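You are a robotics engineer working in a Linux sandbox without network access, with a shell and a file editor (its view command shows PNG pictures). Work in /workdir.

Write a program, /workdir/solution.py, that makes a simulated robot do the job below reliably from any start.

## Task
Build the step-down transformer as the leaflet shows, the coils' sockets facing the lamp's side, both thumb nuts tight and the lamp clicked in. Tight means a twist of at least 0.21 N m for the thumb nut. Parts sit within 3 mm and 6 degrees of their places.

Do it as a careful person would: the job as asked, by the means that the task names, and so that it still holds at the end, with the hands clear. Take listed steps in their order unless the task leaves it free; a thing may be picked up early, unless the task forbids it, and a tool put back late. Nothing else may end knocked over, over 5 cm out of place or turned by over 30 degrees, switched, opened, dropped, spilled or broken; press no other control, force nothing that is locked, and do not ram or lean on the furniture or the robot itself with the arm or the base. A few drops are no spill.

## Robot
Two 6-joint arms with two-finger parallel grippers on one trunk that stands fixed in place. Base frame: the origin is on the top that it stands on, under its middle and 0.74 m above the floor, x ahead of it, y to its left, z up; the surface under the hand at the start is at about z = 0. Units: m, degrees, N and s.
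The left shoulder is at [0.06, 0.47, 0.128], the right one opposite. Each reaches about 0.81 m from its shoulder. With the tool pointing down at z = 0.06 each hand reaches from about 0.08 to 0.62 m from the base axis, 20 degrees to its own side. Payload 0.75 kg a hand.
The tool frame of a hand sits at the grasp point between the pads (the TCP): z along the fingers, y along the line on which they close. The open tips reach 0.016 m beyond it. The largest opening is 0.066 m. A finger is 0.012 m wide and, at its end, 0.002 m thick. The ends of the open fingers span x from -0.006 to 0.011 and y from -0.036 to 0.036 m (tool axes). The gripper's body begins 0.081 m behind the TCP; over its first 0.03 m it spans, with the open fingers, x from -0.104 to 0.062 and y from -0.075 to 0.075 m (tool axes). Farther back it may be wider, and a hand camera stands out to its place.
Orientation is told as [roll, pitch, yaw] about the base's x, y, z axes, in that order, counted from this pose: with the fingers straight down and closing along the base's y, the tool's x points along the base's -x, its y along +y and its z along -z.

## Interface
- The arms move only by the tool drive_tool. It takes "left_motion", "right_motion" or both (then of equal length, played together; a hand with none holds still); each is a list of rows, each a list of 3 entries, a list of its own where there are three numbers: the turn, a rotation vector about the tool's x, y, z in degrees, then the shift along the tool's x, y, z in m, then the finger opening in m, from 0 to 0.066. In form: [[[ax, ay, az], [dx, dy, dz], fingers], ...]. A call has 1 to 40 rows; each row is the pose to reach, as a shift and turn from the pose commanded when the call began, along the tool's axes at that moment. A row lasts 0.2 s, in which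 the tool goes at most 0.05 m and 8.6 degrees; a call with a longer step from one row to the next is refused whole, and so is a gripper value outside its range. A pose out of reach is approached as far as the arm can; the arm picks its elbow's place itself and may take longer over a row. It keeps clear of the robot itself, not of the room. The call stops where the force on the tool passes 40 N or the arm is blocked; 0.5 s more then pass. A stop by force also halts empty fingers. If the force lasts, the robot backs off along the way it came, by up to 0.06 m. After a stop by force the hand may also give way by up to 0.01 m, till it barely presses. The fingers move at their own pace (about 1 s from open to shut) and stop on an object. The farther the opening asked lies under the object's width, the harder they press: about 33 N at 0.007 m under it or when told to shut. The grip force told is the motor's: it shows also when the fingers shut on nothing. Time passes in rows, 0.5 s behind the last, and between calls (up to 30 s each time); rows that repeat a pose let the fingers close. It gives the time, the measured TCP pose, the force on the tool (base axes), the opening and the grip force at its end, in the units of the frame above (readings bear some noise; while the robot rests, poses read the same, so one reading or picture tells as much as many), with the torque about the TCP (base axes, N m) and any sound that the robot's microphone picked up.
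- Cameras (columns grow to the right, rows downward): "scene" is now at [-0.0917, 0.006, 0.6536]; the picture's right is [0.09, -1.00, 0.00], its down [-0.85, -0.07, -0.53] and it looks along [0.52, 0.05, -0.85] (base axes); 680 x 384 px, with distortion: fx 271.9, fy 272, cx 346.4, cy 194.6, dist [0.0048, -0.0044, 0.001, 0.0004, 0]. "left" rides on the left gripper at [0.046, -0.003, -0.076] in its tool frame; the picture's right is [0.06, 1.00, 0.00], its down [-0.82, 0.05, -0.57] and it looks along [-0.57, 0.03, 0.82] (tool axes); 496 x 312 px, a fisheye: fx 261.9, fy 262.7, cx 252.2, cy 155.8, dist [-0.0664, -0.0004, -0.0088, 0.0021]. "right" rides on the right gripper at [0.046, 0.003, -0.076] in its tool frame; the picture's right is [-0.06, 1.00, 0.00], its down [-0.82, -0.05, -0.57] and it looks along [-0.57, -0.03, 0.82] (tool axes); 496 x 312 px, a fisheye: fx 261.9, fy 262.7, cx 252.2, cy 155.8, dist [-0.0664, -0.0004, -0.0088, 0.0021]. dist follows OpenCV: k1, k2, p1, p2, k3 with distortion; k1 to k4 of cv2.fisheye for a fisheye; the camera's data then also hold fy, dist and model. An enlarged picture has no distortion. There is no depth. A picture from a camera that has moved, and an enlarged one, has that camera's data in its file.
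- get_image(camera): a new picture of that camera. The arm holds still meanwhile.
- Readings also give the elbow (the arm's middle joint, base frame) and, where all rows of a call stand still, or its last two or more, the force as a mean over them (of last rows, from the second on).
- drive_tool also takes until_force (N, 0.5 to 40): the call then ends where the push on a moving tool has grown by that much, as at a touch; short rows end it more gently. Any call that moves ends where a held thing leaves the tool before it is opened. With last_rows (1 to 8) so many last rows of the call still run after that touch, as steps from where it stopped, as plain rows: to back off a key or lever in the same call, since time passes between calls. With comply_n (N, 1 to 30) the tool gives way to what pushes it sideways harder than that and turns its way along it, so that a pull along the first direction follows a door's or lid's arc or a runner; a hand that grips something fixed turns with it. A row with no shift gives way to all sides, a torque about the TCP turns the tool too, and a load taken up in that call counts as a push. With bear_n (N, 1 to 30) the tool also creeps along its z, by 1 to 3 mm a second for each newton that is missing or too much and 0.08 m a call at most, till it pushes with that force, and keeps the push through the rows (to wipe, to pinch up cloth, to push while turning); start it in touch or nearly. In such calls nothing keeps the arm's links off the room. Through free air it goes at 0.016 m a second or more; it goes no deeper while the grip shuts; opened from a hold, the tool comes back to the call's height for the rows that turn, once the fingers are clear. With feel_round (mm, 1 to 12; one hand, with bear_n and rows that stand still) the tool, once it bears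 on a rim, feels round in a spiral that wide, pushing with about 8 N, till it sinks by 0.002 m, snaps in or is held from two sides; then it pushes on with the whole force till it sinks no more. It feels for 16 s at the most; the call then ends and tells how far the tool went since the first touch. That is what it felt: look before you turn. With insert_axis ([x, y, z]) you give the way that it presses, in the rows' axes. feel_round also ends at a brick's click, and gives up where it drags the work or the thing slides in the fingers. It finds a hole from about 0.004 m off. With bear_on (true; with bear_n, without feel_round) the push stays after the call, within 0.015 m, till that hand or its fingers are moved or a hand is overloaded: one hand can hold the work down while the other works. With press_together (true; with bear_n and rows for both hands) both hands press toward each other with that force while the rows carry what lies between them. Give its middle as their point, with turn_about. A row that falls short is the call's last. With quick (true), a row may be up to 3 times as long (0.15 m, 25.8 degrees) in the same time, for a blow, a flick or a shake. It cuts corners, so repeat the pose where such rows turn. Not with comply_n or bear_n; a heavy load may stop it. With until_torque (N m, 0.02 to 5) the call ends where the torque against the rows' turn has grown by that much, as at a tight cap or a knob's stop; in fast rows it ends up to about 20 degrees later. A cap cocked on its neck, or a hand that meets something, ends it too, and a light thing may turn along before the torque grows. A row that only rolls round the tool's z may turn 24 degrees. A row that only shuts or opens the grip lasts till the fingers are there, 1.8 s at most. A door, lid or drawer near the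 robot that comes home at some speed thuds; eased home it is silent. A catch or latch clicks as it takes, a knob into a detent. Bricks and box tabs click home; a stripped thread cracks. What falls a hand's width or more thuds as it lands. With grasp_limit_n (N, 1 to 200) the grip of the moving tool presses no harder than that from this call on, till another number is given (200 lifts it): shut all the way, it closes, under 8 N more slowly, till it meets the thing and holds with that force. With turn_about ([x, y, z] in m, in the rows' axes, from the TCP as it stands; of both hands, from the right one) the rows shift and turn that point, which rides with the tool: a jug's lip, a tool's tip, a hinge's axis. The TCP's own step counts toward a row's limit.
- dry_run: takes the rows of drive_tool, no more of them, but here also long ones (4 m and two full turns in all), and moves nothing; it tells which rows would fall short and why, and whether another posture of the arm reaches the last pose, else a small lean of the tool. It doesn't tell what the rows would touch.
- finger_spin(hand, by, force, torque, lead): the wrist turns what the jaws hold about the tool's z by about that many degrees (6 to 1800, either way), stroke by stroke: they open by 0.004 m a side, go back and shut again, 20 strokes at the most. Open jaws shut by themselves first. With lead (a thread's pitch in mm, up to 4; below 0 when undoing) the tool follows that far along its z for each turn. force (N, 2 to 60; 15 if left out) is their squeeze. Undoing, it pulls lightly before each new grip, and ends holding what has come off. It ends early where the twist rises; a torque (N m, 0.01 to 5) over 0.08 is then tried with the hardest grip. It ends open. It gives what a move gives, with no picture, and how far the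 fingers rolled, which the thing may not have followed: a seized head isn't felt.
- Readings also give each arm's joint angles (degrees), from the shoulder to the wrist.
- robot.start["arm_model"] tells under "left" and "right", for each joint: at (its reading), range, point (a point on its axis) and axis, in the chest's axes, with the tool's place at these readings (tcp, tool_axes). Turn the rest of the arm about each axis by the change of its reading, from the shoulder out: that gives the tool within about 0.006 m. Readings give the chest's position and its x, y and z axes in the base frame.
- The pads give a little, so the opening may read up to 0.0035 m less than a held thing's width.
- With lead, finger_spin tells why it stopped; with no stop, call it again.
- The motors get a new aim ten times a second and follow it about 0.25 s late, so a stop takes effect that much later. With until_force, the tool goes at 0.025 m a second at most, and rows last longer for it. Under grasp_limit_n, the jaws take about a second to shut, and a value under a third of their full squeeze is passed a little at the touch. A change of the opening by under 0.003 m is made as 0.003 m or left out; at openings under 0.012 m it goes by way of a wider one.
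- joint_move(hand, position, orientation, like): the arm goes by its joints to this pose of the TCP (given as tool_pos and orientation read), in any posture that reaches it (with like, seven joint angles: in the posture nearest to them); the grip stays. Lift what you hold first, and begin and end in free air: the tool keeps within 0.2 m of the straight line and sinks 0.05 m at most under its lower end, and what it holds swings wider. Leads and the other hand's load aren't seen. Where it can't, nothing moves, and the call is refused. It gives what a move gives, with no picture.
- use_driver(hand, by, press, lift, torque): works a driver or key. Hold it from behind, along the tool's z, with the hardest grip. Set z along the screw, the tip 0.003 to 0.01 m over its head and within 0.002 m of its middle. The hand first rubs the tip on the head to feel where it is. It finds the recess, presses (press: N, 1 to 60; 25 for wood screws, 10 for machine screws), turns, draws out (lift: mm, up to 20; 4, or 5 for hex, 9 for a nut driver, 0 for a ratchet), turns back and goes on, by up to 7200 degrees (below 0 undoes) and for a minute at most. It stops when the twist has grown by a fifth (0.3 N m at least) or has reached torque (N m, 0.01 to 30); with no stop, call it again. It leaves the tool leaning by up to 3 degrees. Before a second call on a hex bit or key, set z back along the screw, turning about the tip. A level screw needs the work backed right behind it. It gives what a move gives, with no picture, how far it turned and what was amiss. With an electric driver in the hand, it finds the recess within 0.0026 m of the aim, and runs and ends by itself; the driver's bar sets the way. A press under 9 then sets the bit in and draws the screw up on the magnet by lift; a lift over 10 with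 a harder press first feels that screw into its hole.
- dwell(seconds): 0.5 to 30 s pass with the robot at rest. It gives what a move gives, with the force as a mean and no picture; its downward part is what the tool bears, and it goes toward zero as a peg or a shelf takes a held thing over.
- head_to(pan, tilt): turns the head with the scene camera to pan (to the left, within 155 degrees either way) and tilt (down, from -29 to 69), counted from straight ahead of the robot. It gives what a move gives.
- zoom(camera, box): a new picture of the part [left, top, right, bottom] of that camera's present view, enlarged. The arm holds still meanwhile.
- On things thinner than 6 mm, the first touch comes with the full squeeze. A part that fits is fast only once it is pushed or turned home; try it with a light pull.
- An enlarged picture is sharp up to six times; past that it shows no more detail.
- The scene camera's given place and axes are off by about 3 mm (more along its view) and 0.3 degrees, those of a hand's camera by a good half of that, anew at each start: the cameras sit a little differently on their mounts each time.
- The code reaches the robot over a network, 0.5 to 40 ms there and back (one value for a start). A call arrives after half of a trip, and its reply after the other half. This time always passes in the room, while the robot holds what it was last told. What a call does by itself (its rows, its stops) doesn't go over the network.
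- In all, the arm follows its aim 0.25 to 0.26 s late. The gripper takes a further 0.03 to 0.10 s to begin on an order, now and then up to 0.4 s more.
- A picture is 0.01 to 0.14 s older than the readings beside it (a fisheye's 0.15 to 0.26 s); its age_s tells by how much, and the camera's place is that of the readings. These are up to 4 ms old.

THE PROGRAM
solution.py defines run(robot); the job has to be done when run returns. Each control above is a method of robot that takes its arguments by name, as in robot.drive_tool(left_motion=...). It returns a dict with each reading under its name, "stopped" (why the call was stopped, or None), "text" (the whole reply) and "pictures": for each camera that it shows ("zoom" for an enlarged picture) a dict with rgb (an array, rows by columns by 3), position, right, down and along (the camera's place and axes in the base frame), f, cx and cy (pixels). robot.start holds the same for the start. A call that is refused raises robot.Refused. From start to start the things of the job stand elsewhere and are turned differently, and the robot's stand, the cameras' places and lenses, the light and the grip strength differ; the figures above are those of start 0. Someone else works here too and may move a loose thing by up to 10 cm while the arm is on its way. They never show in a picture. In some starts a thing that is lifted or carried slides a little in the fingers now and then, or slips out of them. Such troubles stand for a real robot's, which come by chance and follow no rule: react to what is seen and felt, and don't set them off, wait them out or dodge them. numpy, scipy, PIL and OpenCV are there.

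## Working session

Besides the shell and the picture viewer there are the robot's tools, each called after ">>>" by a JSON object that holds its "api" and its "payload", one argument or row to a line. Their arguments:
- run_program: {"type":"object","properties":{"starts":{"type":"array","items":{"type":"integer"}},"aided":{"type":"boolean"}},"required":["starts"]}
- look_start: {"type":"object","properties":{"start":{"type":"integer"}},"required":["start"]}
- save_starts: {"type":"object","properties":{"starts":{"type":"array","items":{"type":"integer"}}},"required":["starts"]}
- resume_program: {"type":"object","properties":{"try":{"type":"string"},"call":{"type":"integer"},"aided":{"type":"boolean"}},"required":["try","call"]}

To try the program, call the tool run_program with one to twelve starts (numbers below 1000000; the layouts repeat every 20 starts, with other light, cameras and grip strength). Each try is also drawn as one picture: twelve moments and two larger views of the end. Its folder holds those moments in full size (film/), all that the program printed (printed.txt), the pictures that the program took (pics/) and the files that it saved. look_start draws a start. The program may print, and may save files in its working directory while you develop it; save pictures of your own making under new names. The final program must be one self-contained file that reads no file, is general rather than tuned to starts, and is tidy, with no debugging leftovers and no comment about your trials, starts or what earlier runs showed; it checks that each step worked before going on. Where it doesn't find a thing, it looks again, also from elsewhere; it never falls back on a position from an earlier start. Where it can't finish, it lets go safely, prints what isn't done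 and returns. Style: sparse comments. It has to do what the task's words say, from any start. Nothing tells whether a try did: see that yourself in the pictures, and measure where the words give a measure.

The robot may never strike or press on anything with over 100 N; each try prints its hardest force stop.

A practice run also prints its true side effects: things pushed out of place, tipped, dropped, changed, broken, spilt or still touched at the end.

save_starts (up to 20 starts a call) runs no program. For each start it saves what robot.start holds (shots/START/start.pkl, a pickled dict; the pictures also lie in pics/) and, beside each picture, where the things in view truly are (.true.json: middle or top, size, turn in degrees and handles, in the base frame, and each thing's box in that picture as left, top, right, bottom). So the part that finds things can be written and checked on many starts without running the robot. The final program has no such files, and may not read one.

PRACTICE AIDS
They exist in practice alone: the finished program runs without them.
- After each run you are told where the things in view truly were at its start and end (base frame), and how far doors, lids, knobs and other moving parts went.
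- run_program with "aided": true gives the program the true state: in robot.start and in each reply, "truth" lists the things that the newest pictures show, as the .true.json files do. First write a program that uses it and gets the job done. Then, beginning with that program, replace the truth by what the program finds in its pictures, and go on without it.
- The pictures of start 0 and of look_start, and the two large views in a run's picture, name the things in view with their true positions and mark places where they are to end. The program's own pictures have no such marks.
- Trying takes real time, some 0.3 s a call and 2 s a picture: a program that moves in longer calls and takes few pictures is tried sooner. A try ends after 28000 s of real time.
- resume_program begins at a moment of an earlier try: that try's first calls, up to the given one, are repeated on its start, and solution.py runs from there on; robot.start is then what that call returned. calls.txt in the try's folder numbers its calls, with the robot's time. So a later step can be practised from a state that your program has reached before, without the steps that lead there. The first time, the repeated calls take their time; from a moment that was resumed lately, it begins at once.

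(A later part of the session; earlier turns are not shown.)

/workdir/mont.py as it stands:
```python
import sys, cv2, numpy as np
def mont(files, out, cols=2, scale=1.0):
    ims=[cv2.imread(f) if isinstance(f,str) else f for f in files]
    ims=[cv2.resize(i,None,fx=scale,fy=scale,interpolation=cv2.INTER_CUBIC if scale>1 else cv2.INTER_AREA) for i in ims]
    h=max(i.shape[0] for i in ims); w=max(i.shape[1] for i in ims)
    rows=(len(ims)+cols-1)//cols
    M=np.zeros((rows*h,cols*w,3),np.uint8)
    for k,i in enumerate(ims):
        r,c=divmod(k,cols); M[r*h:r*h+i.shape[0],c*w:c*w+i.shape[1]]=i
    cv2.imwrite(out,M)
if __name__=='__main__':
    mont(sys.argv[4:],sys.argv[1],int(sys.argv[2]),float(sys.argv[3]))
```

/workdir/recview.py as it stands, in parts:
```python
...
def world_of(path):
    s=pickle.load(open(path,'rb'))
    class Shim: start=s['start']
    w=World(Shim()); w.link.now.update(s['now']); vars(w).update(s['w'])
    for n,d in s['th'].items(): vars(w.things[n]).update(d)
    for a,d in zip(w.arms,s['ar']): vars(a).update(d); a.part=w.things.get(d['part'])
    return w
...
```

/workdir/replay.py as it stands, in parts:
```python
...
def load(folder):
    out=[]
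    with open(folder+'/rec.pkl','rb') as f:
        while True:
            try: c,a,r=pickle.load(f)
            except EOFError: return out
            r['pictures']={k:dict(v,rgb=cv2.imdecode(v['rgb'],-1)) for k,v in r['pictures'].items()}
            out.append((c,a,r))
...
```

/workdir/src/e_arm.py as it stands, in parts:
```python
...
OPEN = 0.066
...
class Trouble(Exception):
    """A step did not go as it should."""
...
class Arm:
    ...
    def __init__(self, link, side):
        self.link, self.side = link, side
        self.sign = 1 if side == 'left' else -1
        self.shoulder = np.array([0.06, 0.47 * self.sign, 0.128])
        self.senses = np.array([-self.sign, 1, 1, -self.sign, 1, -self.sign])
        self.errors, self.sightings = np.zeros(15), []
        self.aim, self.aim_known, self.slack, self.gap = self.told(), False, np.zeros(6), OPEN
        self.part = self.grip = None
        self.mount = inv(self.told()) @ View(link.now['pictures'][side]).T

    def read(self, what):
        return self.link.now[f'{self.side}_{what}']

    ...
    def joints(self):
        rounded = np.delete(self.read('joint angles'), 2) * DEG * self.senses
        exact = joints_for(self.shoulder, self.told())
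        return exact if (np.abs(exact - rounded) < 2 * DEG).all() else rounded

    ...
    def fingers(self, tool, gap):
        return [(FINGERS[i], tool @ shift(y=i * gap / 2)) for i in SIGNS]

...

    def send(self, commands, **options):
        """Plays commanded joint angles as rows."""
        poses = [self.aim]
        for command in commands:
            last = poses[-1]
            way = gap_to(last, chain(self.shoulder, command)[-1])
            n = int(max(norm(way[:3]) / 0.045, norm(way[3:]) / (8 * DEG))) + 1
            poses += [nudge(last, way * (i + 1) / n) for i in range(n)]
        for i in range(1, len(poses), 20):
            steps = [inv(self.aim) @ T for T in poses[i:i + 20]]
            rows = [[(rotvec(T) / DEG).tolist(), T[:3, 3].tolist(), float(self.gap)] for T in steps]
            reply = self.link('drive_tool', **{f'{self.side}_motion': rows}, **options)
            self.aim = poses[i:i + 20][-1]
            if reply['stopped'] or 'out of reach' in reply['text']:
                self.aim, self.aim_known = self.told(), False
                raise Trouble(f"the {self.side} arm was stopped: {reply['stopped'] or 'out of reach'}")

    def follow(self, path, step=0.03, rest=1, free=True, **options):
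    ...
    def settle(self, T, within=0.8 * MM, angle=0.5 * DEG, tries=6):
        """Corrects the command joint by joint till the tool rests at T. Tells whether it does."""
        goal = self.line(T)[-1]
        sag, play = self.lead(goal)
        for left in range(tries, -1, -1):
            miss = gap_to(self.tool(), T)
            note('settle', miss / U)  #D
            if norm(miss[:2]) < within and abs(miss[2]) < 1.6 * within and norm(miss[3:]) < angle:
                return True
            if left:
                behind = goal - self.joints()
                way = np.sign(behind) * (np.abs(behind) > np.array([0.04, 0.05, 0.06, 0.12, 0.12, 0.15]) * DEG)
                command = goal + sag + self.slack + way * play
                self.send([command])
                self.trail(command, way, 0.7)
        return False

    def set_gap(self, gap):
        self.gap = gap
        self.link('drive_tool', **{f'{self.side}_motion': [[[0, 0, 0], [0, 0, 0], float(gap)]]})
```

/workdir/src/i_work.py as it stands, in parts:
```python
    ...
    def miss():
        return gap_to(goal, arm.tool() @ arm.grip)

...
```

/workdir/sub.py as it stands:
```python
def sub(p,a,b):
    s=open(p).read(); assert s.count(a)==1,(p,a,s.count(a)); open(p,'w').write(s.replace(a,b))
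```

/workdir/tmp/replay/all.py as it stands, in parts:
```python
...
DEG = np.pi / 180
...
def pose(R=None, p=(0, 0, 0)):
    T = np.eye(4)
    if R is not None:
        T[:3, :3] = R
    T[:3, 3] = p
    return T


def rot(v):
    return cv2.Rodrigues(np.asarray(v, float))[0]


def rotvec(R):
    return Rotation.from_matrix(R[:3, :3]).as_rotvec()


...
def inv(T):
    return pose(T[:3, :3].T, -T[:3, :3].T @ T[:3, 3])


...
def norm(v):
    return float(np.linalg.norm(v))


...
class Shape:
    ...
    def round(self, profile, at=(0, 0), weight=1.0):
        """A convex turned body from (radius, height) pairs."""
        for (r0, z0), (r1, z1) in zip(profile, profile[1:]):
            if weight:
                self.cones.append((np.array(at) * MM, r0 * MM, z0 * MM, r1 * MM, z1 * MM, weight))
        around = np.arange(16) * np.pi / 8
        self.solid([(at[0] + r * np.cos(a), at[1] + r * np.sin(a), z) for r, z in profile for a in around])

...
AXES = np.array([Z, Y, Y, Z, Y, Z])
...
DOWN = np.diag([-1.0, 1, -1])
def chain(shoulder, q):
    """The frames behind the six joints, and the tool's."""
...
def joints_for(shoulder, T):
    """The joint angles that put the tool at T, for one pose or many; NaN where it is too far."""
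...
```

```bash
cd /workdir && cat z_dev.py e7.py e8.py build.py replay.py recview.py lg.sh sub.py t_plan.py; ls runs | tail -30
```

```text
import pickle, time, traceback
U=np.array([MM]*3+[DEG]*3); U12=np.r_[U,U]
np.set_printoptions(precision=1,suppress=True,linewidth=200)
DEV=dict(calls=0,log=None,n=0,t0=time.time())
def note(*a):
    if DEV['log'] is None: DEV['log']=open('log.txt','w')
    print(DEV['calls'],*[('%.2f'%x if isinstance(x,float) else x) for x in a],file=DEV['log'],flush=True)
def overlay(view,eye,things,hiders=(),scale=1,gamma=0.7):
    im=(255*(view.rgb[:,:,::-1]/255.)**gamma).astype('u1'); im=cv2.resize(im,None,fx=scale,fy=scale,interpolation=cv2.INTER_CUBIC)
    for s,T in things:
        P,uv,n,w=seen_edges(view,eye,s,T,list(things)+list(hiders))
        if not len(P): continue
        off,st=view.edges_across(uv,n,2.5); hit=(st*(abs(off)<1.2)).max(1)
        for p,h in zip(uv,hit):
            q=((p+0.5)*scale-0.5)*8
            cv2.circle(im,(int(q[0]),int(q[1])),7,(0,255,0) if h>0.4 else (255,0,255),-1,cv2.LINE_AA,3)
    return im
def snap(tag,view,things,eye=None,hiders=None):
    DEV['n']+=1; im=overlay(view,view.eye if eye is None else eye,things,view.hiders if hiders is None else hiders)
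    name='s%03d_%d_%s'%(DEV['n'],DEV['calls'],tag.replace(' ','_')); cv2.putText(im,name,(3,14),0,0.5,(255,255,0)); cv2.imwrite(name+'.jpg',im,[1,88])
def describe(m):
    g=m.part.grasps[m.g]; out=f'{m.arm.side} g{m.g} at{g.T[:3,3]/MM} y{g.T[:3,1]} z{g.T[:3,2]}'
    for s in(m.start,m.end):
        k=s.cost[:,m.g].argmin(); out+=f' | c{s.cost[k,m.g]:.1f} gap{s.gap[k,m.g]/MM:.0f} p{s.poses[k][:3,3]/MM} q{np.round(s.q[0,k,m.g]/DEG).astype(int)}'
    return out
def record(control,a,r):
    if DEV.get('replay'): return
    r=dict(r); r['pictures']={k:dict(v,rgb=cv2.imencode('.png',np.asarray(v['rgb']))[1]) for k,v in (r.get('pictures') or {}).items()}
    with open('rec.pkl','ab') as f: pickle.dump((control,a,r),f)
_init=Link.__init__
def _started(self,robot):
    _init(self,robot); record('start',{},robot.start)
Link.__init__=_started
_call=Link.__call__
def _counted(self,control,**a):
    try: r=_call(self,control,**a)
    except Trouble: note('REFUSED',control,a); raise
    DEV['calls']+=1; record(control,a,r)
    if r.get('stopped'): note('STOPPED',control,r['stopped'])
    extra=[l for l in r.get('text','').split('\n') if l and not l.startswith(('t:','left','right','chest','head')) and 'times; it has' not in l]
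    if extra: note('TEXT',control,' / '.join(extra)[:700])
    if 'truth' in r: DEV.setdefault('truth',{}).update({t['name']+(str(i) if 'nut' in t['name'] else ''):t for i,t in enumerate(r['truth'])}); DEV['last']=r['truth']
    return r
Link.__call__=_counted
def truth(name):
    key={'core':'horseshoe core','yoke':'core yoke','lamp':'plug-in lamp','foot':'transformer foot'}.get(name,'thumb nut' if 'nut' in name else name)
    return [(np.array(t['centre'])/MM,t['yaw'],t['tilt']) for t in DEV.get('last',[]) if t['name']==key]
def checkpoint(w,tag=''):
    if DEV.get('replay'): return
    note('CHECKPOINT',tag,'t=%.0f real=%.0f'%(w.link.now['t'],time.time()-DEV['t0']))
    th={n:{k:v for k,v in vars(t).items() if k in('T','built','fallen')} for n,t in w.things.items()}
    ar=[dict({k:v for k,v in vars(a).items() if k not in('link','part')},part=a.part and a.part.name) for a in w.arms]
    pickle.dump(dict(th=th,ar=ar,w={k:getattr(w,k) for k in('scene_error','tables','lenses')},start=DEV.setdefault('start',w.link.robot.start),now=w.link.now,calls=DEV['calls']),open('state_%d.pkl'%DEV['calls'],'wb'))
def resumed(robot,path):
    s=pickle.load(open(path,'rb'))
    class Shim: start=s['start']
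    w=World(Shim()); DEV['start']=s['start']; w.link.robot=robot; w.link.now.update(s['now']); w.link.now.update(robot.start); vars(w).update(s['w']); DEV['calls']=s['calls']
    for n,d in s['th'].items(): vars(w.things[n]).update(d)
    for a,d in zip(w.arms,s['ar']): vars(a).update(d); a.part=w.things.get(d['part'])
    return w
HOME={'core':shift(0,.015,.016),'red coil':shift(-.035,.015,.036),'blue coil':shift(.035,.015,.036),'yoke':shift(0,.015,.092),'clamp bar':shift(0,.015,.112),'first thumb nut':shift(-.082,.015,.122),'second thumb nut':shift(.082,.015,.122),'lamp':shift(.06,-.037,.0164)}
def run(robot):
    w=World(robot)
    for a in w.arms:
        q0=a.joints(); a.follow([np.r_[q0[0]*0.7,PARKED[1:5],q0[5]*0.7],PARKED],free=False); a.jump(PARKED)
    w.turn_head(0,62); w.find_foot(); wide=w.look(); w.find_leaflet(wide)
    for th in list(w.things.values())[2:]:
        wide.hiders=w.hiders(); w.search(th,wide)
    note('foot',w.foot.T[:3,3]/MM,yaw_of(w.foot.T)/DEG,truth('foot'))
    for a in w.arms: calibrate(w,a); park(w,a)
    try:
      for n,H in list(HOME.items())[:5]:
        p=w.things[n]; checkpoint(w,n)
        for k in range(3):
            m,final,c=plan(w,p,w.foot.T@H); note('PLAN',n,final,c,describe(m),time.time()-DEV['t0'])
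            for a in w.arms:
                if a is not m.arm: park(w,a)
            pick(w,m)
            if not final: put_down(w,m); continue
            insert(w,m); let_go(w,m.arm,p.grasps[m.g],m.end.choice(m.g)[1])
            sc,T=w.sight_part(m.arm,p); note('RESULT',n,gap_to(m.end.choice(m.g)[0],T)/U); p.T=m.end.choice(m.g)[0]; p.built=True
            break
      for a in w.arms: park(w,a)
    except Exception: note(traceback.format_exc())
    w.look(None,apply(w.foot.T,w.foot.shape.corners),0.02); checkpoint(w,'END')
HOME={'first thumb nut':shift(-.082,.015,.122),'second thumb nut':shift(.082,.015,.122),'lamp':shift(.06,-.037,.0164)}
def roll(arm,rows,**o):
    r=arm.link('drive_tool',**{arm.side+'_motion':[[[0,0,float(a)],[0,0,0],float(g)] for a,g in rows]},**o)
    arm.gap=rows[-1][1]; arm.aim=arm.told() if r['stopped'] else arm.aim@turn(Z,rows[-1][0]*DEG); return r
def run(robot):
    w=resumed(robot,'/workdir/runs/018_start5/state_311.pkl')
    try:
        n='second thumb nut'; p=w.things[n]; arm=w.arms[1]; goal=w.foot.T@HOME[n]
        goal=goal@turn(Z,yaw_of(arm.tool()@arm.grip)-yaw_of(goal))
        at=lambda h,x=0,y=0: shift(x,y,h)@goal@inv(arm.grip)
        miss=lambda: (apply(inv(goal),(arm.tool()@arm.grip)[:3,3])@goal[:3,:3].T)/MM
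        def show(tag):
            w.look(arm,apply(goal,p.shape.corners),0.02); note(tag,miss(),'q5 %.1f'%(arm.joints()[5]/DEG),'cmd %.1f'%(joints_for(arm.shoulder,arm.aim)[5]/DEG),arm.read('finger_gap')/MM,arm.read('finger_force'),arm.read('wrist_force'),arm.read('wrist_torque'),truth(n)[:1],truth('foot'))
        arm.set_gap(0.042); arm.settle(at(0.001),0.8*MM,0.5*DEG,4); show('centred')
        roll(arm,[(0,0),(0,0)],grasp_limit_n=200); show('shut')
        for k in range(30):
            roll(arm,[(1 if k<8 else 3,0)]*3); show('step')
    except Exception: note(traceback.format_exc())
import glob,sys
def build(main,dev=True,out='solution.py'):
    s=''.join(open(f).read() for f in sorted(glob.glob('src/[a-y]_*.py')))
    if not dev: s=''.join(l for l in s.splitlines(True) if not l.rstrip().endswith('#D'))
    for m in main: s+='\n'+open(m).read()
    open(out,'w').write(s)
if __name__=='__main__':
    a=sys.argv[1:]
    if a[:1]==['final']: build([],False)
    else: build(a)
"""python3 replay.py runs/NNN_startS main.py : runs the current source on the recorded replies (in tmp/replay)"""
import sys,os,pickle,glob,cv2,numpy as np,shutil
def load(folder):
    out=[]
    with open(folder+'/rec.pkl','rb') as f:
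        while True:
            try: c,a,r=pickle.load(f)
            except EOFError: return out
            r['pictures']={k:dict(v,rgb=cv2.imdecode(v['rgb'],-1)) for k,v in r['pictures'].items()}
            out.append((c,a,r))
class End(BaseException): pass
class Robot:
    class Refused(Exception): pass
    def __init__(s,rec): s.rec=rec; s.start=rec[0][2]; s.i=1
    def __getattr__(s,name):
        def call(**a):
            pic=('zoom','get_image')
            if s.i>=len(s.rec): raise End
            if name in pic:
                while s.i<len(s.rec) and s.rec[s.i][0] not in pic: s.i+=1
                if s.i>=len(s.rec): raise End
            elif s.rec[s.i][0] in pic: return dict(s.rec[s.i-1][2],pictures={})
            s.i+=1
            return s.rec[s.i-1][2]
        return call
if __name__=='__main__':
    rec=load(sys.argv[1])
    src=''.join(open(f).read() for f in sorted(glob.glob('src/[a-y]_*.py'))+['z_dev.py']+sys.argv[2:])
    shutil.rmtree('tmp/replay',ignore_errors=True); os.makedirs('tmp/replay'); os.chdir('tmp/replay'); open('all.py','w').write(src)
    G={}; exec(compile(src,'all.py','exec'),G); G['DEV']['replay']=True
    try: G['run'](Robot(rec))
    except End: print('end of record')
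from dev import *
from replay import load
def world_of(path):
    s=pickle.load(open(path,'rb'))
    class Shim: start=s['start']
    w=World(Shim()); w.link.now.update(s['now']); vars(w).update(s['w'])
    for n,d in s['th'].items(): vars(w.things[n]).update(d)
    for a,d in zip(w.arms,s['ar']): vars(a).update(d); a.part=w.things.get(d['part'])
    return w
def view_of(w,rec,i):
    for c,a,r in rec[:i+1]: w.link.now.update(r)
    v=View(r['pictures']['zoom']); arm={x.side:x for x in w.arms}.get(a['camera'])
    v.eye=arm.camera(arm.joints()) if arm else v.T@twist(w.scene_error); v.table=w.tables.get(a['camera']); return v
def bundle(make,d,free,views,Ts,sig_t=0.002,sig_r=0.003,iters=(6,4,3,2.5,2.5,2.5),sig=2.0,hiders=None):
    d=dict(d); d0=dict(d); Ts=list(Ts); X0=np.zeros(6*len(views))
    for reach in iters:
        s=make(d); sv=[make({**d,k:d[k]+0.01}) for k in free]; n=len(free)+6*len(views); Js=[];O=[];S=[];W=[]
        for i,(v,T) in enumerate(zip(views,Ts)):
            E=v.eye; tc=inv(E)@T; eye=inv(tc)[:3,3]
            P,D,w,cnt=s.outline(eye,4*norm(eye)/v.f); C=apply(tc,P); uv=v.project(C); al=v.project(C+1e-4*D@tc[:3,:3].T)-uv
            ok=np.flatnonzero(v.inside(uv)&(w>0)); ok=ok[unhidden(P[ok],eye,s,T,v.hiders)]; nr=unit(al[ok])[:,::-1]*(1,-1); uv=uv[ok]
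            J=np.zeros((len(ok),n))
            for j,q in enumerate(sv): J[:,j]=((v.project(apply(tc,q.outline(eye,0,cnt)[0][ok]))-uv)*nr).sum(1)/0.01
            for j in range(6): J[:,len(free)+6*i+j]=((v.project(apply(inv(E)@nudge(T,1e-6*np.eye(6)[j]),P[ok]))-uv)*nr).sum(1)/1e-6
            o,st=v.edges_across(uv,nr,reach); Js.append(J);O.append(o);S.append(st);W.append(w[ok])
        J,O,S,W=(np.concatenate(m) for m in(Js,O,S,W)); pr=np.diag(np.r_[np.full(len(free),sig),np.tile([sig_t]*3+[sig_r]*3,len(views))]**-2.); x0=np.r_[[d[k]-d0[k] for k in free],X0]
        dx=np.zeros(n); r=np.arange(len(J))
        for wd in np.geomspace(reach/2,0.7,8):
            tr=S/(1+((O-(J@dx)[:,None])/wd)**2)**2; pk=tr.argmax(1); w=W*tr[r,pk]/(2*wd)**2; H=J.T@(J*w[:,None])+pr
            dx=np.linalg.solve(H,J.T@(w*O[r,pk])-pr@x0)
        for j,k in enumerate(free): d[k]+=dx[j]
        X0=X0+dx[len(free):]; Ts=[nudge(T,dx[len(free)+6*i:][:6]) for i,T in enumerate(Ts)]
    sd=np.sqrt(np.diag(np.linalg.inv(H)))
    print(' '.join('%s=%.2f(%.2f)'%(k,d[k],sd[j]) for j,k in enumerate(free)))
    return d,Ts
#!/bin/bash
# lg.sh run [from-regex]: compact log
sed -n "/${2:-.}/,\$p" runs/$1*/log.txt | cut -c1-${W:-230} | grep -v "^[0-9]* route" | awk '!($2=="held" && $1==last){print} {last=($2=="held")?$1:-1}' | sed 's/\[(array(//; s/   */ /g'
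def sub(p,a,b):
    s=open(p).read(); assert s.count(a)==1,(p,a,s.count(a)); open(p,'w').write(s.replace(a,b))
from t_survey import *
src=open('z_dev.py').read(); exec(src[src.index('def describe'):src.index('_call=')],dev.__dict__)
HOME={'core':shift(0,.015,.016),'red coil':shift(-.035,.015,.036),'blue coil':shift(.035,.015,.036),'yoke':shift(0,.015,.092),'clamp bar':shift(0,.015,.112),'first thumb nut':shift(-.082,.015,.122),'second thumb nut':shift(.082,.015,.122),'lamp':shift(.06,-.037,.0164)}
def setup(i):
    r,w=world(i); tr=r.truth; nuts=sorted([t for t in tr if t['name']=='thumb nut'],key=lambda t:-t['centre'][1])
    for t in tr:
        n=NAMES.get(t['name'],t['name']); T=true_T(t)
        if n=='thumb nut': n=('first' if t is nuts[0] else 'second')+' thumb nut'
        if n=='lamp': T=T@w.things[n].rests[0][0]
        if n=='leaflet': T=T@shift(y=-0.095)
        w.things[n].T=T
    if w.foot.T is None: w.foot.T=flat(.295,.05,-np.pi/2); w.things['leaflet'].T=flat(.48,0.02,-np.pi/2)
    return r,w
if __name__=='__main__':
  v='-v' in sys.argv
  if not v: dev.note=lambda *a:None
  for i in [int(a) for a in sys.argv[1:] if a!='-v']:
    r,w=setup(i); line=f'{i:2d}'; t0=time.time()
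    for n,H in HOME.items():
        p=w.things[n]; allowed=[g.T[2,2]<-0.999 for g in p.grasps] if 'nut' in n else None; line+=f' | {n[:3]}'
        for k in range(3):
            try: m,final,c=plan(w,p,w.foot.T@H,allowed)
            except Trouble as e: line+=' FAIL'; break
            if v: print(n,final,'%.1f'%c,dev.describe(m))
            g=p.grasps[m.g]; tl=[np.degrees(np.arccos(np.clip(-(s.choice(m.g)[0]@g.T)[2,2],-1,1))) for s in(m.start,m.end)]
            line+=f' {m.arm.side[0].upper()}{c:.1f}'+('/%.0f'%max(tl) if max(tl)>1 else ''); p.T=m.end.choice(m.g)[0]
            if final: break
        p.T=w.foot.T@H
    print(line,'%.0fs'%(time.time()-t0),flush=True)
007_start1
008_start0
009_start1
009_start10
009_start2
009_start3
009_start4
009_start5
009_start6
009_start7
009_start8
009_start9
010_start11
010_start12
010_start13
010_start14
010_start15
010_start16
010_start17
010_start18
010_start19
011_start5
012_start5
013_start5
014_start5
015_start5
016_start5
017_start5
018_start5
019_start5
```

View /workdir/start0/pics/000_scene.png

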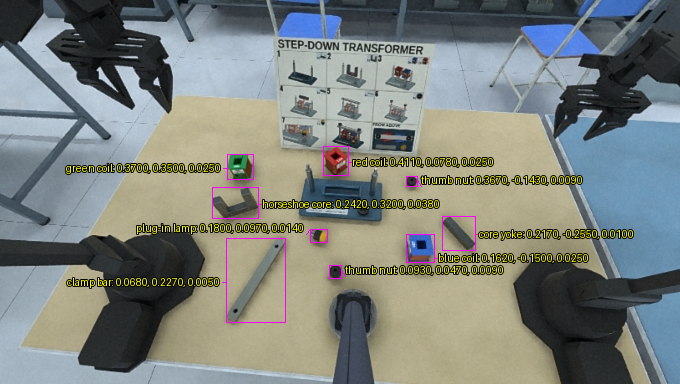

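```bash
cd /workdir && cat dev.py && cat > m11.py <<'E'
from recview import *
rows=[]
def track(run,aims):
    rec=load(run); aims=dict(aims)
    for c,a,r in rec[1:]:
        for side,sg in(('left',1),('right',-1)):
            sh=np.array([.06,.47*sg,.128]); moved=False
            if side+'_tool_pos' not in r: continue
            told=pose(Rotation.from_euler('xyz',r[side+'_orientation'],degrees=True).as_matrix()@DOWN,r[side+'_tool_pos'])
            if c=='joint_move' and a['hand']==side: aims[side]=pose(Rotation.from_euler('xyz',a['orientation'],degrees=True).as_matrix()@DOWN,a['position']); moved=True
            if c=='drive_tool' and side+'_motion' in a and aims.get(side) is not None:
                t,s,g=a[side+'_motion'][-1]; aims[side]=aims[side]@pose(rot(np.array(t)*DEG),s); moved=True
                if r['stopped'] or 'out of reach' in r['text']: aims[side]=None; moved=False
            if c in('finger_spin',): aims[side]=None
            if moved:
                q=joints_for(sh,told); qc=joints_for(sh,aims[side]); fr=chain(sh,q)
                F,M=np.array(r[side+'_wrist_force']),np.array(r[side+'_wrist_torque'])
                tau=[ (fr[i][:3,:3]@AXES[i])@(np.cross(fr[6][:3,3]-fr[i][:3,3],F)+M) for i in range(6)]
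                elbow,wrist,tcp=((fr[i][:3,3]-sh)@fr[0][:3,0] for i in(2,4,6))
                rows.append(np.r_[(qc-q)/DEG,tau,elbow,wrist,tcp,sg])
track('runs/014_start5',{})
w=world_of('runs/014_start5/state_250.pkl')
R=np.array(rows); print(len(R))
for j in range(6):
    A=np.c_[R[:,6+j],np.ones(len(R)),R[:,12],R[:,13]-R[:,12],R[:,14]-R[:,13]]
    x=np.linalg.lstsq(A,R[:,j],rcond=None)[0]
    print(j,'deg/Nm',np.round(x,3).tolist(),'res',np.std(A@x-R[:,j]).round(3),'tau sd',R[:,6+j].std().round(2),'lead sd',R[:,j].std().round(2))
E
./py m11.py
```

```text
import glob, pickle, time, sys
for f in sorted(glob.glob('src/[a-y]_*.py')): exec(compile(open(f).read(),f,'exec'))
from mont import mont
np.set_printoptions(precision=2,suppress=True,linewidth=170)
U=np.array([MM]*3+[DEG]*3)
def overlay(view,eye,things,hiders=(),scale=1,gamma=0.7):
    im=(255*(view.rgb[:,:,::-1]/255.)**gamma).astype('u1'); im=cv2.resize(im,None,fx=scale,fy=scale,interpolation=cv2.INTER_CUBIC)
    for s,T in things:
        P,uv,n,w=seen_edges(view,eye,s,T,list(things)+list(hiders))
        if not len(P): continue
        off,st=view.edges_across(uv,n,2.5); hit=(st*(abs(off)<1.2)).max(1)
        for p,h in zip(uv,hit):
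            q=((p+0.5)*scale-0.5)*8
            cv2.circle(im,(int(q[0]),int(q[1])),7,(0,255,0) if h>0.4 else (255,0,255),-1,cv2.LINE_AA,3)
    return im
def tool_of(st,h): return pose(Rotation.from_euler('xyz',st[h+'_orientation'],degrees=True).as_matrix()@DOWN,st[h+'_tool_pos'])
def q_of(st,h):
    q=np.delete(st[h+'_joint angles'],2)*DEG
    return q*[-1,1,1,-1,1,-1] if h=='left' else q
U12=np.r_[U,U]
def note(*a): print('   #',*[('%.2f'%x if isinstance(x,float) else x) for x in a])
165
0 deg/Nm [-0.207, -0.084, -0.024, 0.379, 0.341] res 0.215 tau sd 0.39 lead sd 0.23
1 deg/Nm [-0.207, 0.922, -1.606, -5.851, -1.449] res 0.646 tau sd 1.94 lead sd 0.85
2 deg/Nm [-0.215, 0.164, -0.643, -2.2, -0.329] res 0.31 tau sd 2.12 lead sd 0.58
3 deg/Nm [-0.191, 0.389, -0.321, -1.478, 1.904] res 0.263 tau sd 0.17 lead sd 0.28
4 deg/Nm [0.059, -0.023, -0.571, 0.107, -0.827] res 0.274 tau sd 1.39 lead sd 0.29
5 deg/Nm [-3.673, -0.018, -0.15, 0.273, -0.542] res 0.302 tau sd 0.07 lead sd 0.4
```

```bash
cd /workdir && ls runs/019_start5 | head -20; tail -25 runs/019_start5/printed.txt | cut -c1-260; W=200 ./lg.sh 014 'PLAN yoke' | head -60
```

```text
calls.txt
film
film.png
log.txt
pics
printed.txt
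rec.pkl
solution.py
184 PLAN yoke True 0.06 right g0 at[ 0. 0. 20.] y[ 0. -1. 0.] z[ 0. 0. -1.] | c0.0 gap42 p[ 334. -279.5 -0. ] q[ 36 10 121 -2 50 49] | c0.1 gap42 p[310.9 -2.5 92. ] q[ 63 39 53 -2 88 -
187 part yoke 0.87 [ 1.4 0.3 -0.2 0. -0. 0.1] [ 334., -277., 10.]), 165.0, 0)]
188 settle [-0.3 -0.3 -5.9 0.2 0.2 0. ]
189 settle [ 0.3 -0.6 -1.2 -0.1 -0.1 -0. ]
190 closed 19.60 32.60 [-0.6 0.4 0.2 0.2 0. 0. ]
191 lifted [-0. -0. 0.1 -0.1 -0.3 0.1] [2.1, 0.7, -6.1]
192 held yoke [ 87. 163.9 0. 0. 0. 0. 0. 0. ] grip [-0.3 -0.2 0.3 0.1 0.3 0. ] arm [-0. 0. 0. 0. -0. 0.] [ 335., -277., 31.]), 165.0, 0)]
196 held yoke [ 91.9 110.8 87.5 265.5 73.5 107. 82.7 431.5] grip [ 0.9 0. -0.3 1.4 -0.6 0.1] arm [ 0.3 0.3 -0.1 -0.1 0.1 0. ] [309., -2., 116.]), -90.0, 0)]
197 settle [-1.5 0. -3. -0. 0.2 0.2]
198 settle [-0.2 -0.3 1.5 -0.1 -0.1 0.3]
200 held yoke [ 78.8 110.8 87.8 266.5 77.9 124.9 82.9 448.7] grip [ 0.2 0. 2.9 0.6 -0.1 0.1] arm [ 1.1 -0. 2.3 -0.3 -0.1 0. ] [310., 0., 105.]), -90.0, 1)]
200 settle [-1.2 0.6 2.6 0.1 0.7 0.3]
201 settle [ 0.2 -0.1 -0.5 -0.1 0.3 -0. ]
202 entered [-0.4 0.3 -1. 0.2 -0.2 -0. ] [-3.1, -7.4, 1.5]
203 seated [-0.3 0.3 -1. 0.2 -0.1 -0. ] [-2.5, -3.2, 2.3]
206 part yoke 0.68 [-1.8 0.3 0.9 -0.4 -0. 0.2] [308., 1., 102.]), -90.0, 0)]
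206 RESULT yoke [-2.2 0.7 -0.1 -0.2 -0.1 0.2]
206 CHECKPOINT clamp bar t=246 real=200
206 second right g1 at[ 3.7 0. 18.8] y[ 0. -1. 0.] z[-0.3 0. -1. ] | c0.1 gap46 p[110. 150. 0.] q[86 53 46 -1 66 -7] | c0.1 gap46 p[310.9 -2.5 112. ] q[ 60 27 71 6 69 -35]
206 PLAN clamp bar False 3.02 left g0 at[ 0. 0. 17.5] y[ 0. -1. 0.] z[ 0. 0. -1.] | c0.0 gap46 p[ 26.5 179.4 -0. ] q[-97 3 131 0 46 45] | c0.0 gap46 p[110. 150. 0.] q[-82 8 125 0 47
212 part clamp bar 0.88 [ 0.5 2.2 -2.8 0.1 -0.1 0.2] [ 25., 181., 5.]), 35.0, 0)]
213 settle [ 0.5 0. -5.3 0. 0.1 0.1]
214 settle [ 0.4 0.5 -0.4 0.3 0. -0.1]
215 closed 23.30 33.20 [ 0.1 0.1 -0.1 -0.1 -0.1 -0. ]
216 lifted [ 0.1 0.1 -0.1 0. 0.1 -0. ] [-0.4, 0.6, -6.4]
217 held clamp bar [ 88.1 188.8 0. 0. 0. 0. 0. 0. ] grip [ 0.1 -0.1 -0.6 0.1 0.1 0. ] arm [0. 0. 0. 0. 0. 0.] [ 24., 182., 26.]), 35.0, 0)]
219 held clamp bar [ 94.1 190.9 0. 0. 0. 0. 0. 0. ] grip [ 0.1 -0. 0.2 0.1 -0.1 0. ] arm [-0. 0. 0. -0. -0. -0.] [108., 151., 28.]), 90.0, 0)]
220 settle [-0.2 -0.8 -0.1 -0.2 0. 0.2]
223 PLAN clamp bar True 0.01 left g0 at[ 0. 0. 17.5] y[ 0. -1. 0.] z[ 0. 0. -1.] | c0.0 gap46 p[110. 150. 0.] q[-82 8 125 0 47 5] | c0.0 gap46 p[310.9 -2.5 112. ] q[-62 38 52 0 90 
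226 part clamp bar 0.86 [ 0. 0.3 -1.6 0.1 -0. 0.1] [108., 150., 5.]), 90.0, 0)]
227 settle [-0.8 0.4 -6.9 0.4 0.2 -0. ]
228 settle [ 0.7 0.5 -0.2 -0. -0.2 -0.3]
229 closed 23.30 33.30 [-0.9 0.3 -0.6 0. 0.2 0.2]
230 lifted [ 0. 0.2 -0.1 -0.1 -0.1 0.2] [-0.2, 0.4, -6.1]
231 held clamp bar [ 94.6 190.5 0. 0. 0. 0. 0. 0. ] grip [ 0.2 -0.2 0.9 -0.1 -0.7 -0. ] arm [-0. -0. -0. -0. -0. -0.] [107., 153., 26.]), 90.0, 0)]
234 held clamp bar [ 97.4 160.7 85.2 183.6 86. 285. 83.5 324.2] grip [ 0.1 0.3 -0.8 1.6 0.5 0.1] arm [ 1.5 0.3 0.4 -0.1 0.2 0.1] [313., -2., 153.]), 90.0, 1)]
235 settle [-0.2 0. -0.8 -0.4 -0.1 -0.1]
237 held clamp bar [ 97.1 158.3 85.1 181.9 77.5 286.8 84.7 328. ] grip [-0.8 -0.2 -0. -0.5 0.1 0.1] arm [ 1.2 0.1 0.8 -0. 0.3 -0. ] [310., 0., 142.]), 90.0, 2)]
237 settle [ 0.1 0.2 -1.2 -0.5 0.1 0. ]
238 settle [ 1.7 -0. 1.1 0.1 0. 0.1]
239 settle [ 1.4 -0.6 -1.5 0.1 0. 0.1]
240 settle [ 1.1 -0.3 -0.4 0.1 0. 0.1]
241 settle [ 0.9 -0.2 -0.5 0.1 0. 0.1]
242 settle [-0.1 0. -0.5 -0. -0.2 -0.1]
243 entered [ 0.7 -0.8 12. -0.1 0.2 0.1] [6.6, -12.1, 1.6]
244 seated [ 0.9 -1.3 0.6 -0.3 0.1 0. ] [5.8, -11.2, 5.4]
247 part clamp bar 0.94 [-1.4 1.1 -0.2 0.5 -0. -0. ] [311., -1., 117.]), 90.0, 0)]
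247 RESULT clamp bar [-0.5 -0.2 0.4 0.2 0.1 -0. ]
250 CHECKPOINT END t=302 real=242
```

```bash
cd /workdir && W=250 ./lg.sh 019 | grep -v settle | head -24; echo; W=250 ./lg.sh 018 | grep -v settle | tail -32; tail -8 runs/019_start5/calls.txt | cut -c1-200
```

```text
317 centred [-0.4 -0.1 1.2] q5 -36.9 cmd -36.2 42.50 0.10 [0.4, -0.5, 1.9] [-0.04, 0.1, 0.09] [310., -82., 131.]), -2.0, 0)] [(array([295., 0., 66.]), -90.0, 0)]
319 shut [-0.1 -0.4 0.6] q5 -36.9 cmd -36.2 28.40 33.00 [0.3, 0.4, 2.4] [0.09, 0.04, 0.02] [310., -82., 131.]), -2.0, 0)] [(array([295., 0., 66.]), -90.0, 0)]
321 step [-0.1 -0.3 0.6] q5 -36.5 cmd -35.2 28.40 33.10 [-0.6, -3.5, 1.4] [0.16, 0.14, 0.32] [310., -82., 131.]), -2.0, 0)] [(array([295., 0., 66.]), -90.0, 0)]
323 step [-0.1 -0.3 0.6] q5 -35.4 cmd -34.2 28.40 33.10 [-1.6, -3.4, 1.6] [0.17, 0.22, 0.34] [310., -82., 131.]), -3.0, 0)] [(array([295., 0., 66.]), -90.0, 0)]
325 step [-0.1 -0.3 0.6] q5 -34.6 cmd -33.2 28.40 32.50 [2.2, 1.1, 6.7] [-0.14, 0.19, 0.32] [310., -82., 131.]), -4.0, 0)] [(array([295., 0., 66.]), -90.0, 0)]
327 step [-0.1 -0.3 0.6] q5 -33.8 cmd -32.2 28.40 32.70 [1.8, 0.7, 6.9] [-0.1, 0.13, 0.32] [310., -82., 131.]), -5.0, 0)] [(array([295., 0., 66.]), -90.0, 0)]
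329 step [-0.1 -0.3 0.6] q5 -32.6 cmd -31.2 28.40 33.10 [2.8, 1.8, 6.8] [-0.15, 0.21, 0.32] [310., -82., 131.]), -6.0, 0)] [(array([295., 0., 66.]), -90.0, 0)]
331 step [-0.1 -0.3 0.6] q5 -31.9 cmd -30.2 28.40 33.40 [-0.5, -1.7, 4.3] [-0.04, -0.27, 0.43] [310., -82., 131.]), -6.0, 0)] [(array([295., 0., 66.]), -90.0, 0)]
333 step [-0.2 -0.3 0.6] q5 -30.9 cmd -29.2 28.40 32.90 [0.8, -0.6, 4.6] [-0.11, -0.01, 0.35] [310., -82., 131.]), -7.0, 0)] [(array([295., 0., 66.]), -90.0, 0)]
335 step [-0.1 -0.3 0.6] q5 -29.6 cmd -28.2 28.40 33.00 [2.8, 1.5, 6.8] [-0.11, 0.22, 0.41] [310., -82., 131.]), -8.0, 0)] [(array([295., 0., 66.]), -90.0, 0)]
337 step [-0.2 -0. 0.6] q5 -26.9 cmd -25.2 28.40 32.90 [-2.4, -4.8, 0.3] [0.12, -0.17, 0.45] [310., -82., 131.]), -9.0, 0)] [(array([295., 0., 66.]), -90.0, 0)]
339 step [-0.4 0. 0.4] q5 -23.9 cmd -22.2 28.40 33.50 [3.5, 4.4, 7.1] [-0.08, -0.04, 0.39] [310., -82., 131.]), -9.0, 0)] [(array([295., 0., 66.]), -90.0, 0)]
341 step [-0.5 -0.2 0.3] q5 -20.8 cmd -19.2 28.40 33.10 [0.7, 1.6, 4.4] [-0.1, -0.19, 0.3] [310., -82., 131.]), -10.0, 0)] [(array([295., 0., 66.]), -90.0, 0)]
343 step [-0.4 0.1 0.2] q5 -17.5 cmd -16.2 28.20 33.20 [3.5, 3.7, 8.2] [-0.11, 0.09, 0.24] [310., -82., 131.]), -10.0, 0)] [(array([295., 0., 66.]), -90.0, 0)]
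345 step [-0.6 -0.3 0.2] q5 -14.3 cmd -13.2 28.10 32.80 [-0.7, -1.6, 2.7] [0.18, -0.05, 0.13] [310., -82., 131.]), -10.0, 0)] [(array([295., 0., 66.]), -90.0, 0)]
347 step [-0.5 0. 0.1] q5 -11.6 cmd -10.2 27.90 32.70 [4.8, 3.3, 7.9] [-0.02, 0.18, 0.4] [310., -82., 131.]), -10.0, 0)] [(array([295., 0., 66.]), -90.0, 0)]
349 step [-0.6 -0.3 0.1] q5 -8.8 cmd -7.2 28.10 33.20 [1.8, 3.2, 8.0] [-0.18, 0.08, 0.54] [310., -82., 131.]), -10.0, 0)] [(array([295., 0., 66.]), -90.0, 0)]
351 step [-0.3 0.2 0.1] q5 -5.8 cmd -4.2 27.90 33.20 [0.9, 1.7, 5.3] [-0.15, -0.11, 0.4] [310., -82., 131.]), -11.0, 0)] [(array([295., 0., 66.]), -90.0, 0)]
353 step [-0.3 0.2 -0. ] q5 -2.9 cmd -1.2 28.10 33.10 [1.9, 1.2, 4.0] [-0.07, -0.14, 0.43] [310., -82., 131.]), -12.0, 0)] [(array([295., 0., 66.]), -90.0, 0)]
355 step [-0.1 0.4 -0. ] q5 0.2 cmd 1.8 28.10 33.20 [3.9, 5.1, 7.7] [-0.09, 0.14, 0.39] [310., -82., 131.]), -12.0, 0)] [(array([295., 0., 66.]), -90.0, 0)]
357 step [-0.6 -0.1 -0. ] q5 3.4 cmd 4.8 28.10 33.20 [-0.7, -1.2, 1.1] [0.06, -0.19, 0.36] [310., -82., 131.]), -12.0, 0)] [(array([295., 0., 66.]), -90.0, 0)]
359 step [-0.2 0.3 -0.1] q5 6.4 cmd 7.8 28.10 33.00 [2.3, 1.0, 4.9] [-0.05, 0.04, 0.29] [310., -82., 131.]), -12.0, 0)] [(array([295., 0., 66.]), -90.0, 0)]
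361 step [-0.2 0.3 -0.1] q5 9.3 cmd 10.8 28.10 33.40 [3.0, 3.2, 5.3] [-0.05, 0.12, 0.35] [310., -82., 131.]), -12.0, 0)] [(array([295., 0., 66.]), -90.0, 0)]
363 step [-0.4 0.1 -0.2] q5 12.0 cmd 13.8 28.10 32.90 [3.7, 3.1, 6.7] [0.0, 0.22, 0.48] [310., -82., 131.]), -13.0, 0)] [(array([295., 0., 66.]), -90.0, 0)]

274 held second thumb nut [ 83.9 102.5 82.7 215.5 91.5 9.4 91. 132.4] grip [-1.1 0.4 0.9 0. -0.2 0. ] arm [-0. -0.1 0.5 0. 0. -0.1] [311., -80., 149.]), -1.0, 0), (array([ 315., -200., 9.]), 138.0, 0)]
278 touch [-0.2 -0.1 7.6] q5 -124.6 28.40 32.90 [0.6, 1.4, 4.0] [-0.11, 0.0, 0.07] 332.70 [310., -82., 139.]), -1.0, 0)]
280 turned120 [0.3 0.8 7.1] q5 -4.9 28.40 32.90 [2.3, 3.6, 1.9] [-0.2, -0.12, 0.1] 335.30 [310., -82., 138.]), -120.0, 0)]
282 pulled [0.2 0.7 7.1] q5 -4.7 28.40 33.40 [-2.0, -3.3, -19.5] [0.17, -0.19, 0.01] 336.90 [310., -82., 138.]), -121.0, 0)]
284 back [0.2 0.8 7.1] q5 -4.9 28.40 32.90 [5.0, 7.8, 5.9] [-0.15, 0.15, -0.12] 337.80 [310., -82., 138.]), -121.0, 0)]
286 turned144 [0.4 0.1 6.6] q5 138.0 28.40 33.20 [-0.3, -0.3, -0.2] [0.02, -0.35, 0.13] 339.60 [310., -82., 138.]), 96.0, 0)]
286 CHECKPOINT started t=340 real=16
288 open [ 0.6 -0.3 5.5] q5 -124.8 42.30 0.00 [0.5, 2.1, 0.6] [-0.07, 0.0, -0.05] 342.90 [310., -82., 138.]), 96.0, 0)]
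290 stroke [0.6 0.9 4.9] q5 138.2 28.70 9.90 [0.5, 1.0, -1.0] [0.02, -0.08, 0.09] 348.50 [310., -82., 137.]), -165.0, 0)]
293 stroke [0.5 1. 4.3] q5 137.7 28.60 9.50 [-1.3, -3.3, 0.7] [0.0, -0.13, 0.13] 357.00 [310., -82., 136.]), -68.0, 0)]
296 stroke [0.5 0.4 4. ] q5 137.6 28.70 9.20 [-1.3, -1.5, -0.5] [0.06, -0.23, 0.12] 364.60 [310., -82., 135.]), 29.0, 0)]
299 stroke [0.4 0.5 4.5] q5 138.2 28.60 10.10 [-1.6, -2.9, 0.2] [0.02, -0.19, 0.12] 372.40 [310., -82., 134.]), 128.0, 0)]
302 stroke [0.2 0.5 3.7] q5 137.9 28.70 10.50 [0.7, 0.6, 0.3] [-0.12, -0.06, 0.11] 379.90 [310., -82., 133.]), -136.0, 0)]
305 stroke [0.1 0.9 3.2] q5 138.0 29.10 9.70 [2.6, 5.3, -0.4] [-0.05, 0.01, 0.11] 387.40 [310., -82., 132.]), -39.0, 0)]
308 stroke [0.2 0.1 3. ] q5 138.1 28.70 9.80 [0.1, 0.2, 0.9] [-0.01, -0.11, 0.06] 395.00 [310., -82., 131.]), 58.0, 0)]
310 STOPPED drive_tool stopped in row 6 (right hand): the torque grew by the amount asked; the commanded pose is now the measured one
310 TEXT drive_tool stopped in row 6 (right hand): the torque grew by the amount asked; the commanded pose is now the measured one
311 stroke [ 0.2 -3.9 2.9] q5 -37.0 28.60 10.60 [0.9, 1.4, 2.9] [-0.07, -0.1, -0.27] 401.80 [310., -82., 131.]), -2.0, 0)]
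311 CHECKPOINT snug t=402 real=67
372 438.2 s drive_tool
373 438.2 s zoom
374 439.4 s drive_tool
375 439.4 s zoom
376 440.5 s drive_tool
377 440.5 s zoom
378 441.7 s drive_tool
379 441.7 s zoom
```

```bash
cd /workdir
python3 - <<'E'
from sub import sub
# arm: roll, blocked check
sub('src/e_arm.py','''            if left:
                behind = goal - self.joints()''','''            if norm(miss[:3]) > 0.012:
                raise Trouble(f'something is in the way of the {self.side} hand')
            if left:
                behind = goal - self.joints()''')
sub('src/e_arm.py','''            steps = [inv(self.aim) @ T for T in poses[i:i + 20]]
            rows = [[(rotvec(T) / DEG).tolist(), T[:3, 3].tolist(), float(self.gap)] for T in steps]
            reply = self.link('drive_tool', **{f'{self.side}_motion': rows}, **options)
            self.aim = poses[i:i + 20][-1]
            if reply['stopped'] or 'out of reach' in reply['text']:
                self.aim, self.aim_known = self.told(), False
                raise Trouble(f"the {self.side} arm was stopped: {reply['stopped'] or 'out of reach'}")
''','''            steps = [inv(self.aim) @ T for T in poses[i:i + 20]]
            self.drive([(rotvec(T), T[:3, 3]) for T in steps], **options)
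''')
sub('src/e_arm.py','''    def send(self, commands, **options):''','''    def drive(self, rows, **options):
        """Plays rows of (turn, shift). Tells whether they ended at a torque that was asked for."""
        motion = [[(np.array(r) / DEG).tolist(), np.array(p, float).tolist(), float(self.gap)] for r, p in rows]
        reply = self.link('drive_tool', **{f'{self.side}_motion': motion}, **options)
        self.aim = self.aim @ pose(rot(rows[-1][0]), rows[-1][1])
        self.clicked |= 'click' in str(reply.get('heard', ''))
        stop = reply['stopped'] or ('out of reach' if 'out of reach' in reply['text'] else '')
        if stop:
            self.aim, self.aim_known = self.told(), False
            if 'until_torque' not in options or 'torque grew' not in stop:
                raise Trouble(f'the {self.side} arm was stopped: {stop}')
        return bool(stop)

    def roll(self, angle, step, **options):
        n = int(abs(angle) / step - 1e-6) + 1
        return self.drive([(Z * angle * (i + 1) / n, (0, 0, 0)) for i in range(n)], **options)

    def send(self, commands, **options):''')
sub('src/e_arm.py','''    def set_gap(self, gap):
        self.gap = gap
        self.link('drive_tool', **{f'{self.side}_motion': [[[0, 0, 0], [0, 0, 0], float(gap)]]})
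''','''    def open(self, gap):
        self.gap = gap
        self.drive([((0, 0, 0), (0, 0, 0))])

    def shut(self, force=200):
        """Tells the width between the fingers."""
        self.gap = 0.0
        self.drive([((0, 0, 0), (0, 0, 0))], grasp_limit_n=force)
        return self.read('finger_gap')
''')
sub('src/e_arm.py','''        self.part = self.grip = None
''','''        self.part = self.grasp = self.grip = None
        self.free_gap, self.clicked = OPEN, False
''')
E
./py - <<'E'
from replay import load
import collections
for run in('runs/014_start5','runs/018_start5','runs/016_start5','runs/017_start5','runs/015_start5'):
    rec=load(run); ks=collections.Counter()
    for c,a,r in rec:
        for k in r:
            if not k.startswith(('left','right')): ks[k]+=1
        if r.get('heard'): print(c,repr(r['heard']))
    print(run,dict(ks))
E
```

```text
runs/014_start5 {'stopped': 251, 'text': 251, 't': 170, 'chest position': 170, 'chest axes': 170, 'head pan, tilt': 170, 'truth': 251, 'pictures': 251, 'arm_model': 1, 'taken': 1, '0.99 times; it has an f, cx and cy of its own': 2, '3.87 times; it has an f, cx and cy of its own': 1, '5.83 times; it has an f, cx and cy of its own': 13, '4.15 times; it has an f, cx and cy of its own': 1, '5.84 times; it has an f, cx and cy of its own': 3, '2.95 times; it has an f, cx and cy of its own': 1, '5.81 times; it has an f, cx and cy of its own': 1, '5.46 times; it has an f, cx and cy of its own': 1, '5.31 times; it has an f, cx and cy of its own': 1, '0.96 times; it has an f, cx and cy of its own': 1, '1.22 times; it has an f, cx and cy of its own': 1, '1.68 times; it has an f, cx and cy of its own': 1, '1.83 times; it has an f, cx and cy of its own': 1, '1.30 times; it has an f, cx and cy of its own': 1, '1.85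 times; it has an f, cx and cy of its own': 1, '0.92 times; it has an f, cx and cy of its own': 1, '1.42 times; it has an f, cx and cy of its own': 1, '1.79 times; it has an f, cx and cy of its own': 1, '1.86 times; it has an f, cx and cy of its own': 1, '1.59 times; it has an f, cx and cy of its own': 1, '1.51 times; it has an f, cx and cy of its own': 1, '1.44 times; it has an f, cx and cy of its own': 1, '1.34 times; it has an f, cx and cy of its own': 1, '0.94 times; it has an f, cx and cy of its own': 5, '1.45 times; it has an f, cx and cy of its own': 1, '1.93 times; it has an f, cx and cy of its own': 2, '1.20 times; it has an f, cx and cy of its own': 1, '0.78 times; it has an f, cx and cy of its own': 7, '5.63 times; it has an f, cx and cy of its own': 1, '5.77 times; it has an f, cx and cy of its own': 1, '5.75 times; it has an f, cx and cy of its own': 2, '5.74 times; it has an f, cx and cy of its own': 1, '2.19 times; it has an f, cx and cy of its own': 1, '1.38 times; it has an f, cx and cy of its own': 1, '5.64 times; it has an f, cx and cy of its own': 1, '5.76 times; it has an f, cx and cy of its own': 1, '2.13 times; it has an f, cx and cy of its own': 1, '2.04 times; it has an f, cx and cy of its own': 1, '1.54 times; it has an f, cx and cy of its own': 1, '1.03 times; it has an f, cx and cy of its own': 2, '1.98 times; it has an f, cx and cy of its own': 1, '1.65 times; it has an f, cx and cy of its own': 1, '1.37 times; it has an f, cx and cy of its own': 2, '1.66 times; it has an f, cx and cy of its own': 1, '1.36 times; it has an f, cx and cy of its own': 1, '1.12 times; it has an f, cx and cy of its own': 1, '5.19 times; it has an f, cx and cy of its own': 2, '1.10 times; it has an f, cx and cy of its own': 1, '5.26 times; it has an f, cx and cy of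 its own': 1, '1.60 times; it has an f, cx and cy of its own': 1}
runs/018_start5 {'stopped': 42, 'text': 42, 't': 26, 'chest position': 26, 'chest axes': 26, 'head pan, tilt': 26, 'truth': 42, 'pictures': 42, 'arm_model': 1, '1.16 times; it has an f, cx and cy of its own': 1, '5.83 times; it has an f, cx and cy of its own': 1, '2.18 times; it has an f, cx and cy of its own': 2, '2.15 times; it has an f, cx and cy of its own': 4, '2.16 times; it has an f, cx and cy of its own': 2, '2.13 times; it has an f, cx and cy of its own': 2, '2.11 times; it has an f, cx and cy of its own': 3, '2.09 times; it has an f, cx and cy of its own': 1, 'stopped in row 6 (right hand)': 1}
runs/016_start5 {'stopped': 15, 'text': 15, 't': 8, 'chest position': 8, 'chest axes': 8, 'head pan, tilt': 8, 'truth': 15, 'pictures': 15, 'arm_model': 1, 'the right tool went since the first touch': 1, '2.16 times; it has an f, cx and cy of its own': 1, 'fingers rolled': 6, 'strokes': 6, '2.04 times; it has an f, cx and cy of its own': 1, '1.95 times; it has an f, cx and cy of its own': 1, '1.55 times; it has an f, cx and cy of its own': 1, '1.21 times; it has an f, cx and cy of its own': 1, '1.93 times; it has an f, cx and cy of its own': 1, '1.99 times; it has an f, cx and cy of its own': 1}
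runs/017_start5 {'stopped': 88, 'text': 88, 't': 62, 'chest position': 62, 'chest axes': 62, 'head pan, tilt': 62, 'truth': 88, 'pictures': 88, 'arm_model': 1, '1.16 times; it has an f, cx and cy of its own': 1, '5.83 times; it has an f, cx and cy of its own': 1, '2.17 times; it has an f, cx and cy of its own': 5, '2.16 times; it has an f, cx and cy of its own': 3, '2.19 times; it has an f, cx and cy of its own': 1, '2.20 times; it has an f, cx and cy of its own': 1, '2.14 times; it has an f, cx and cy of its own': 5, '2.12 times; it has an f, cx and cy of its own': 2, '2.13 times; it has an f, cx and cy of its own': 3, '2.15 times; it has an f, cx and cy of its own': 1, '2.18 times; it has an f, cx and cy of its own': 1, '2.21 times; it has an f, cx and cy of its own': 1, '2.24 times; it has an f, cx and cy of its own': 1}
finger_spin 'thud'
runs/015_start5 {'stopped': 36, 'text': 36, 't': 20, 'chest position': 20, 'chest axes': 20, 'head pan, tilt': 20, 'truth': 36, 'pictures': 36, 'arm_model': 1, '3.23 times; it has an f, cx and cy of its own': 1, '2.52 times; it has an f, cx and cy of its own': 1, '1.20 times; it has an f, cx and cy of its own': 1, '5.83 times; it has an f, cx and cy of its own': 7, '1.21 times; it has an f, cx and cy of its own': 1, '1.16 times; it has an f, cx and cy of its own': 1, 'heard': 1, 'fingers rolled': 4, 'strokes': 4, '2.04 times; it has an f, cx and cy of its own': 4}
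```

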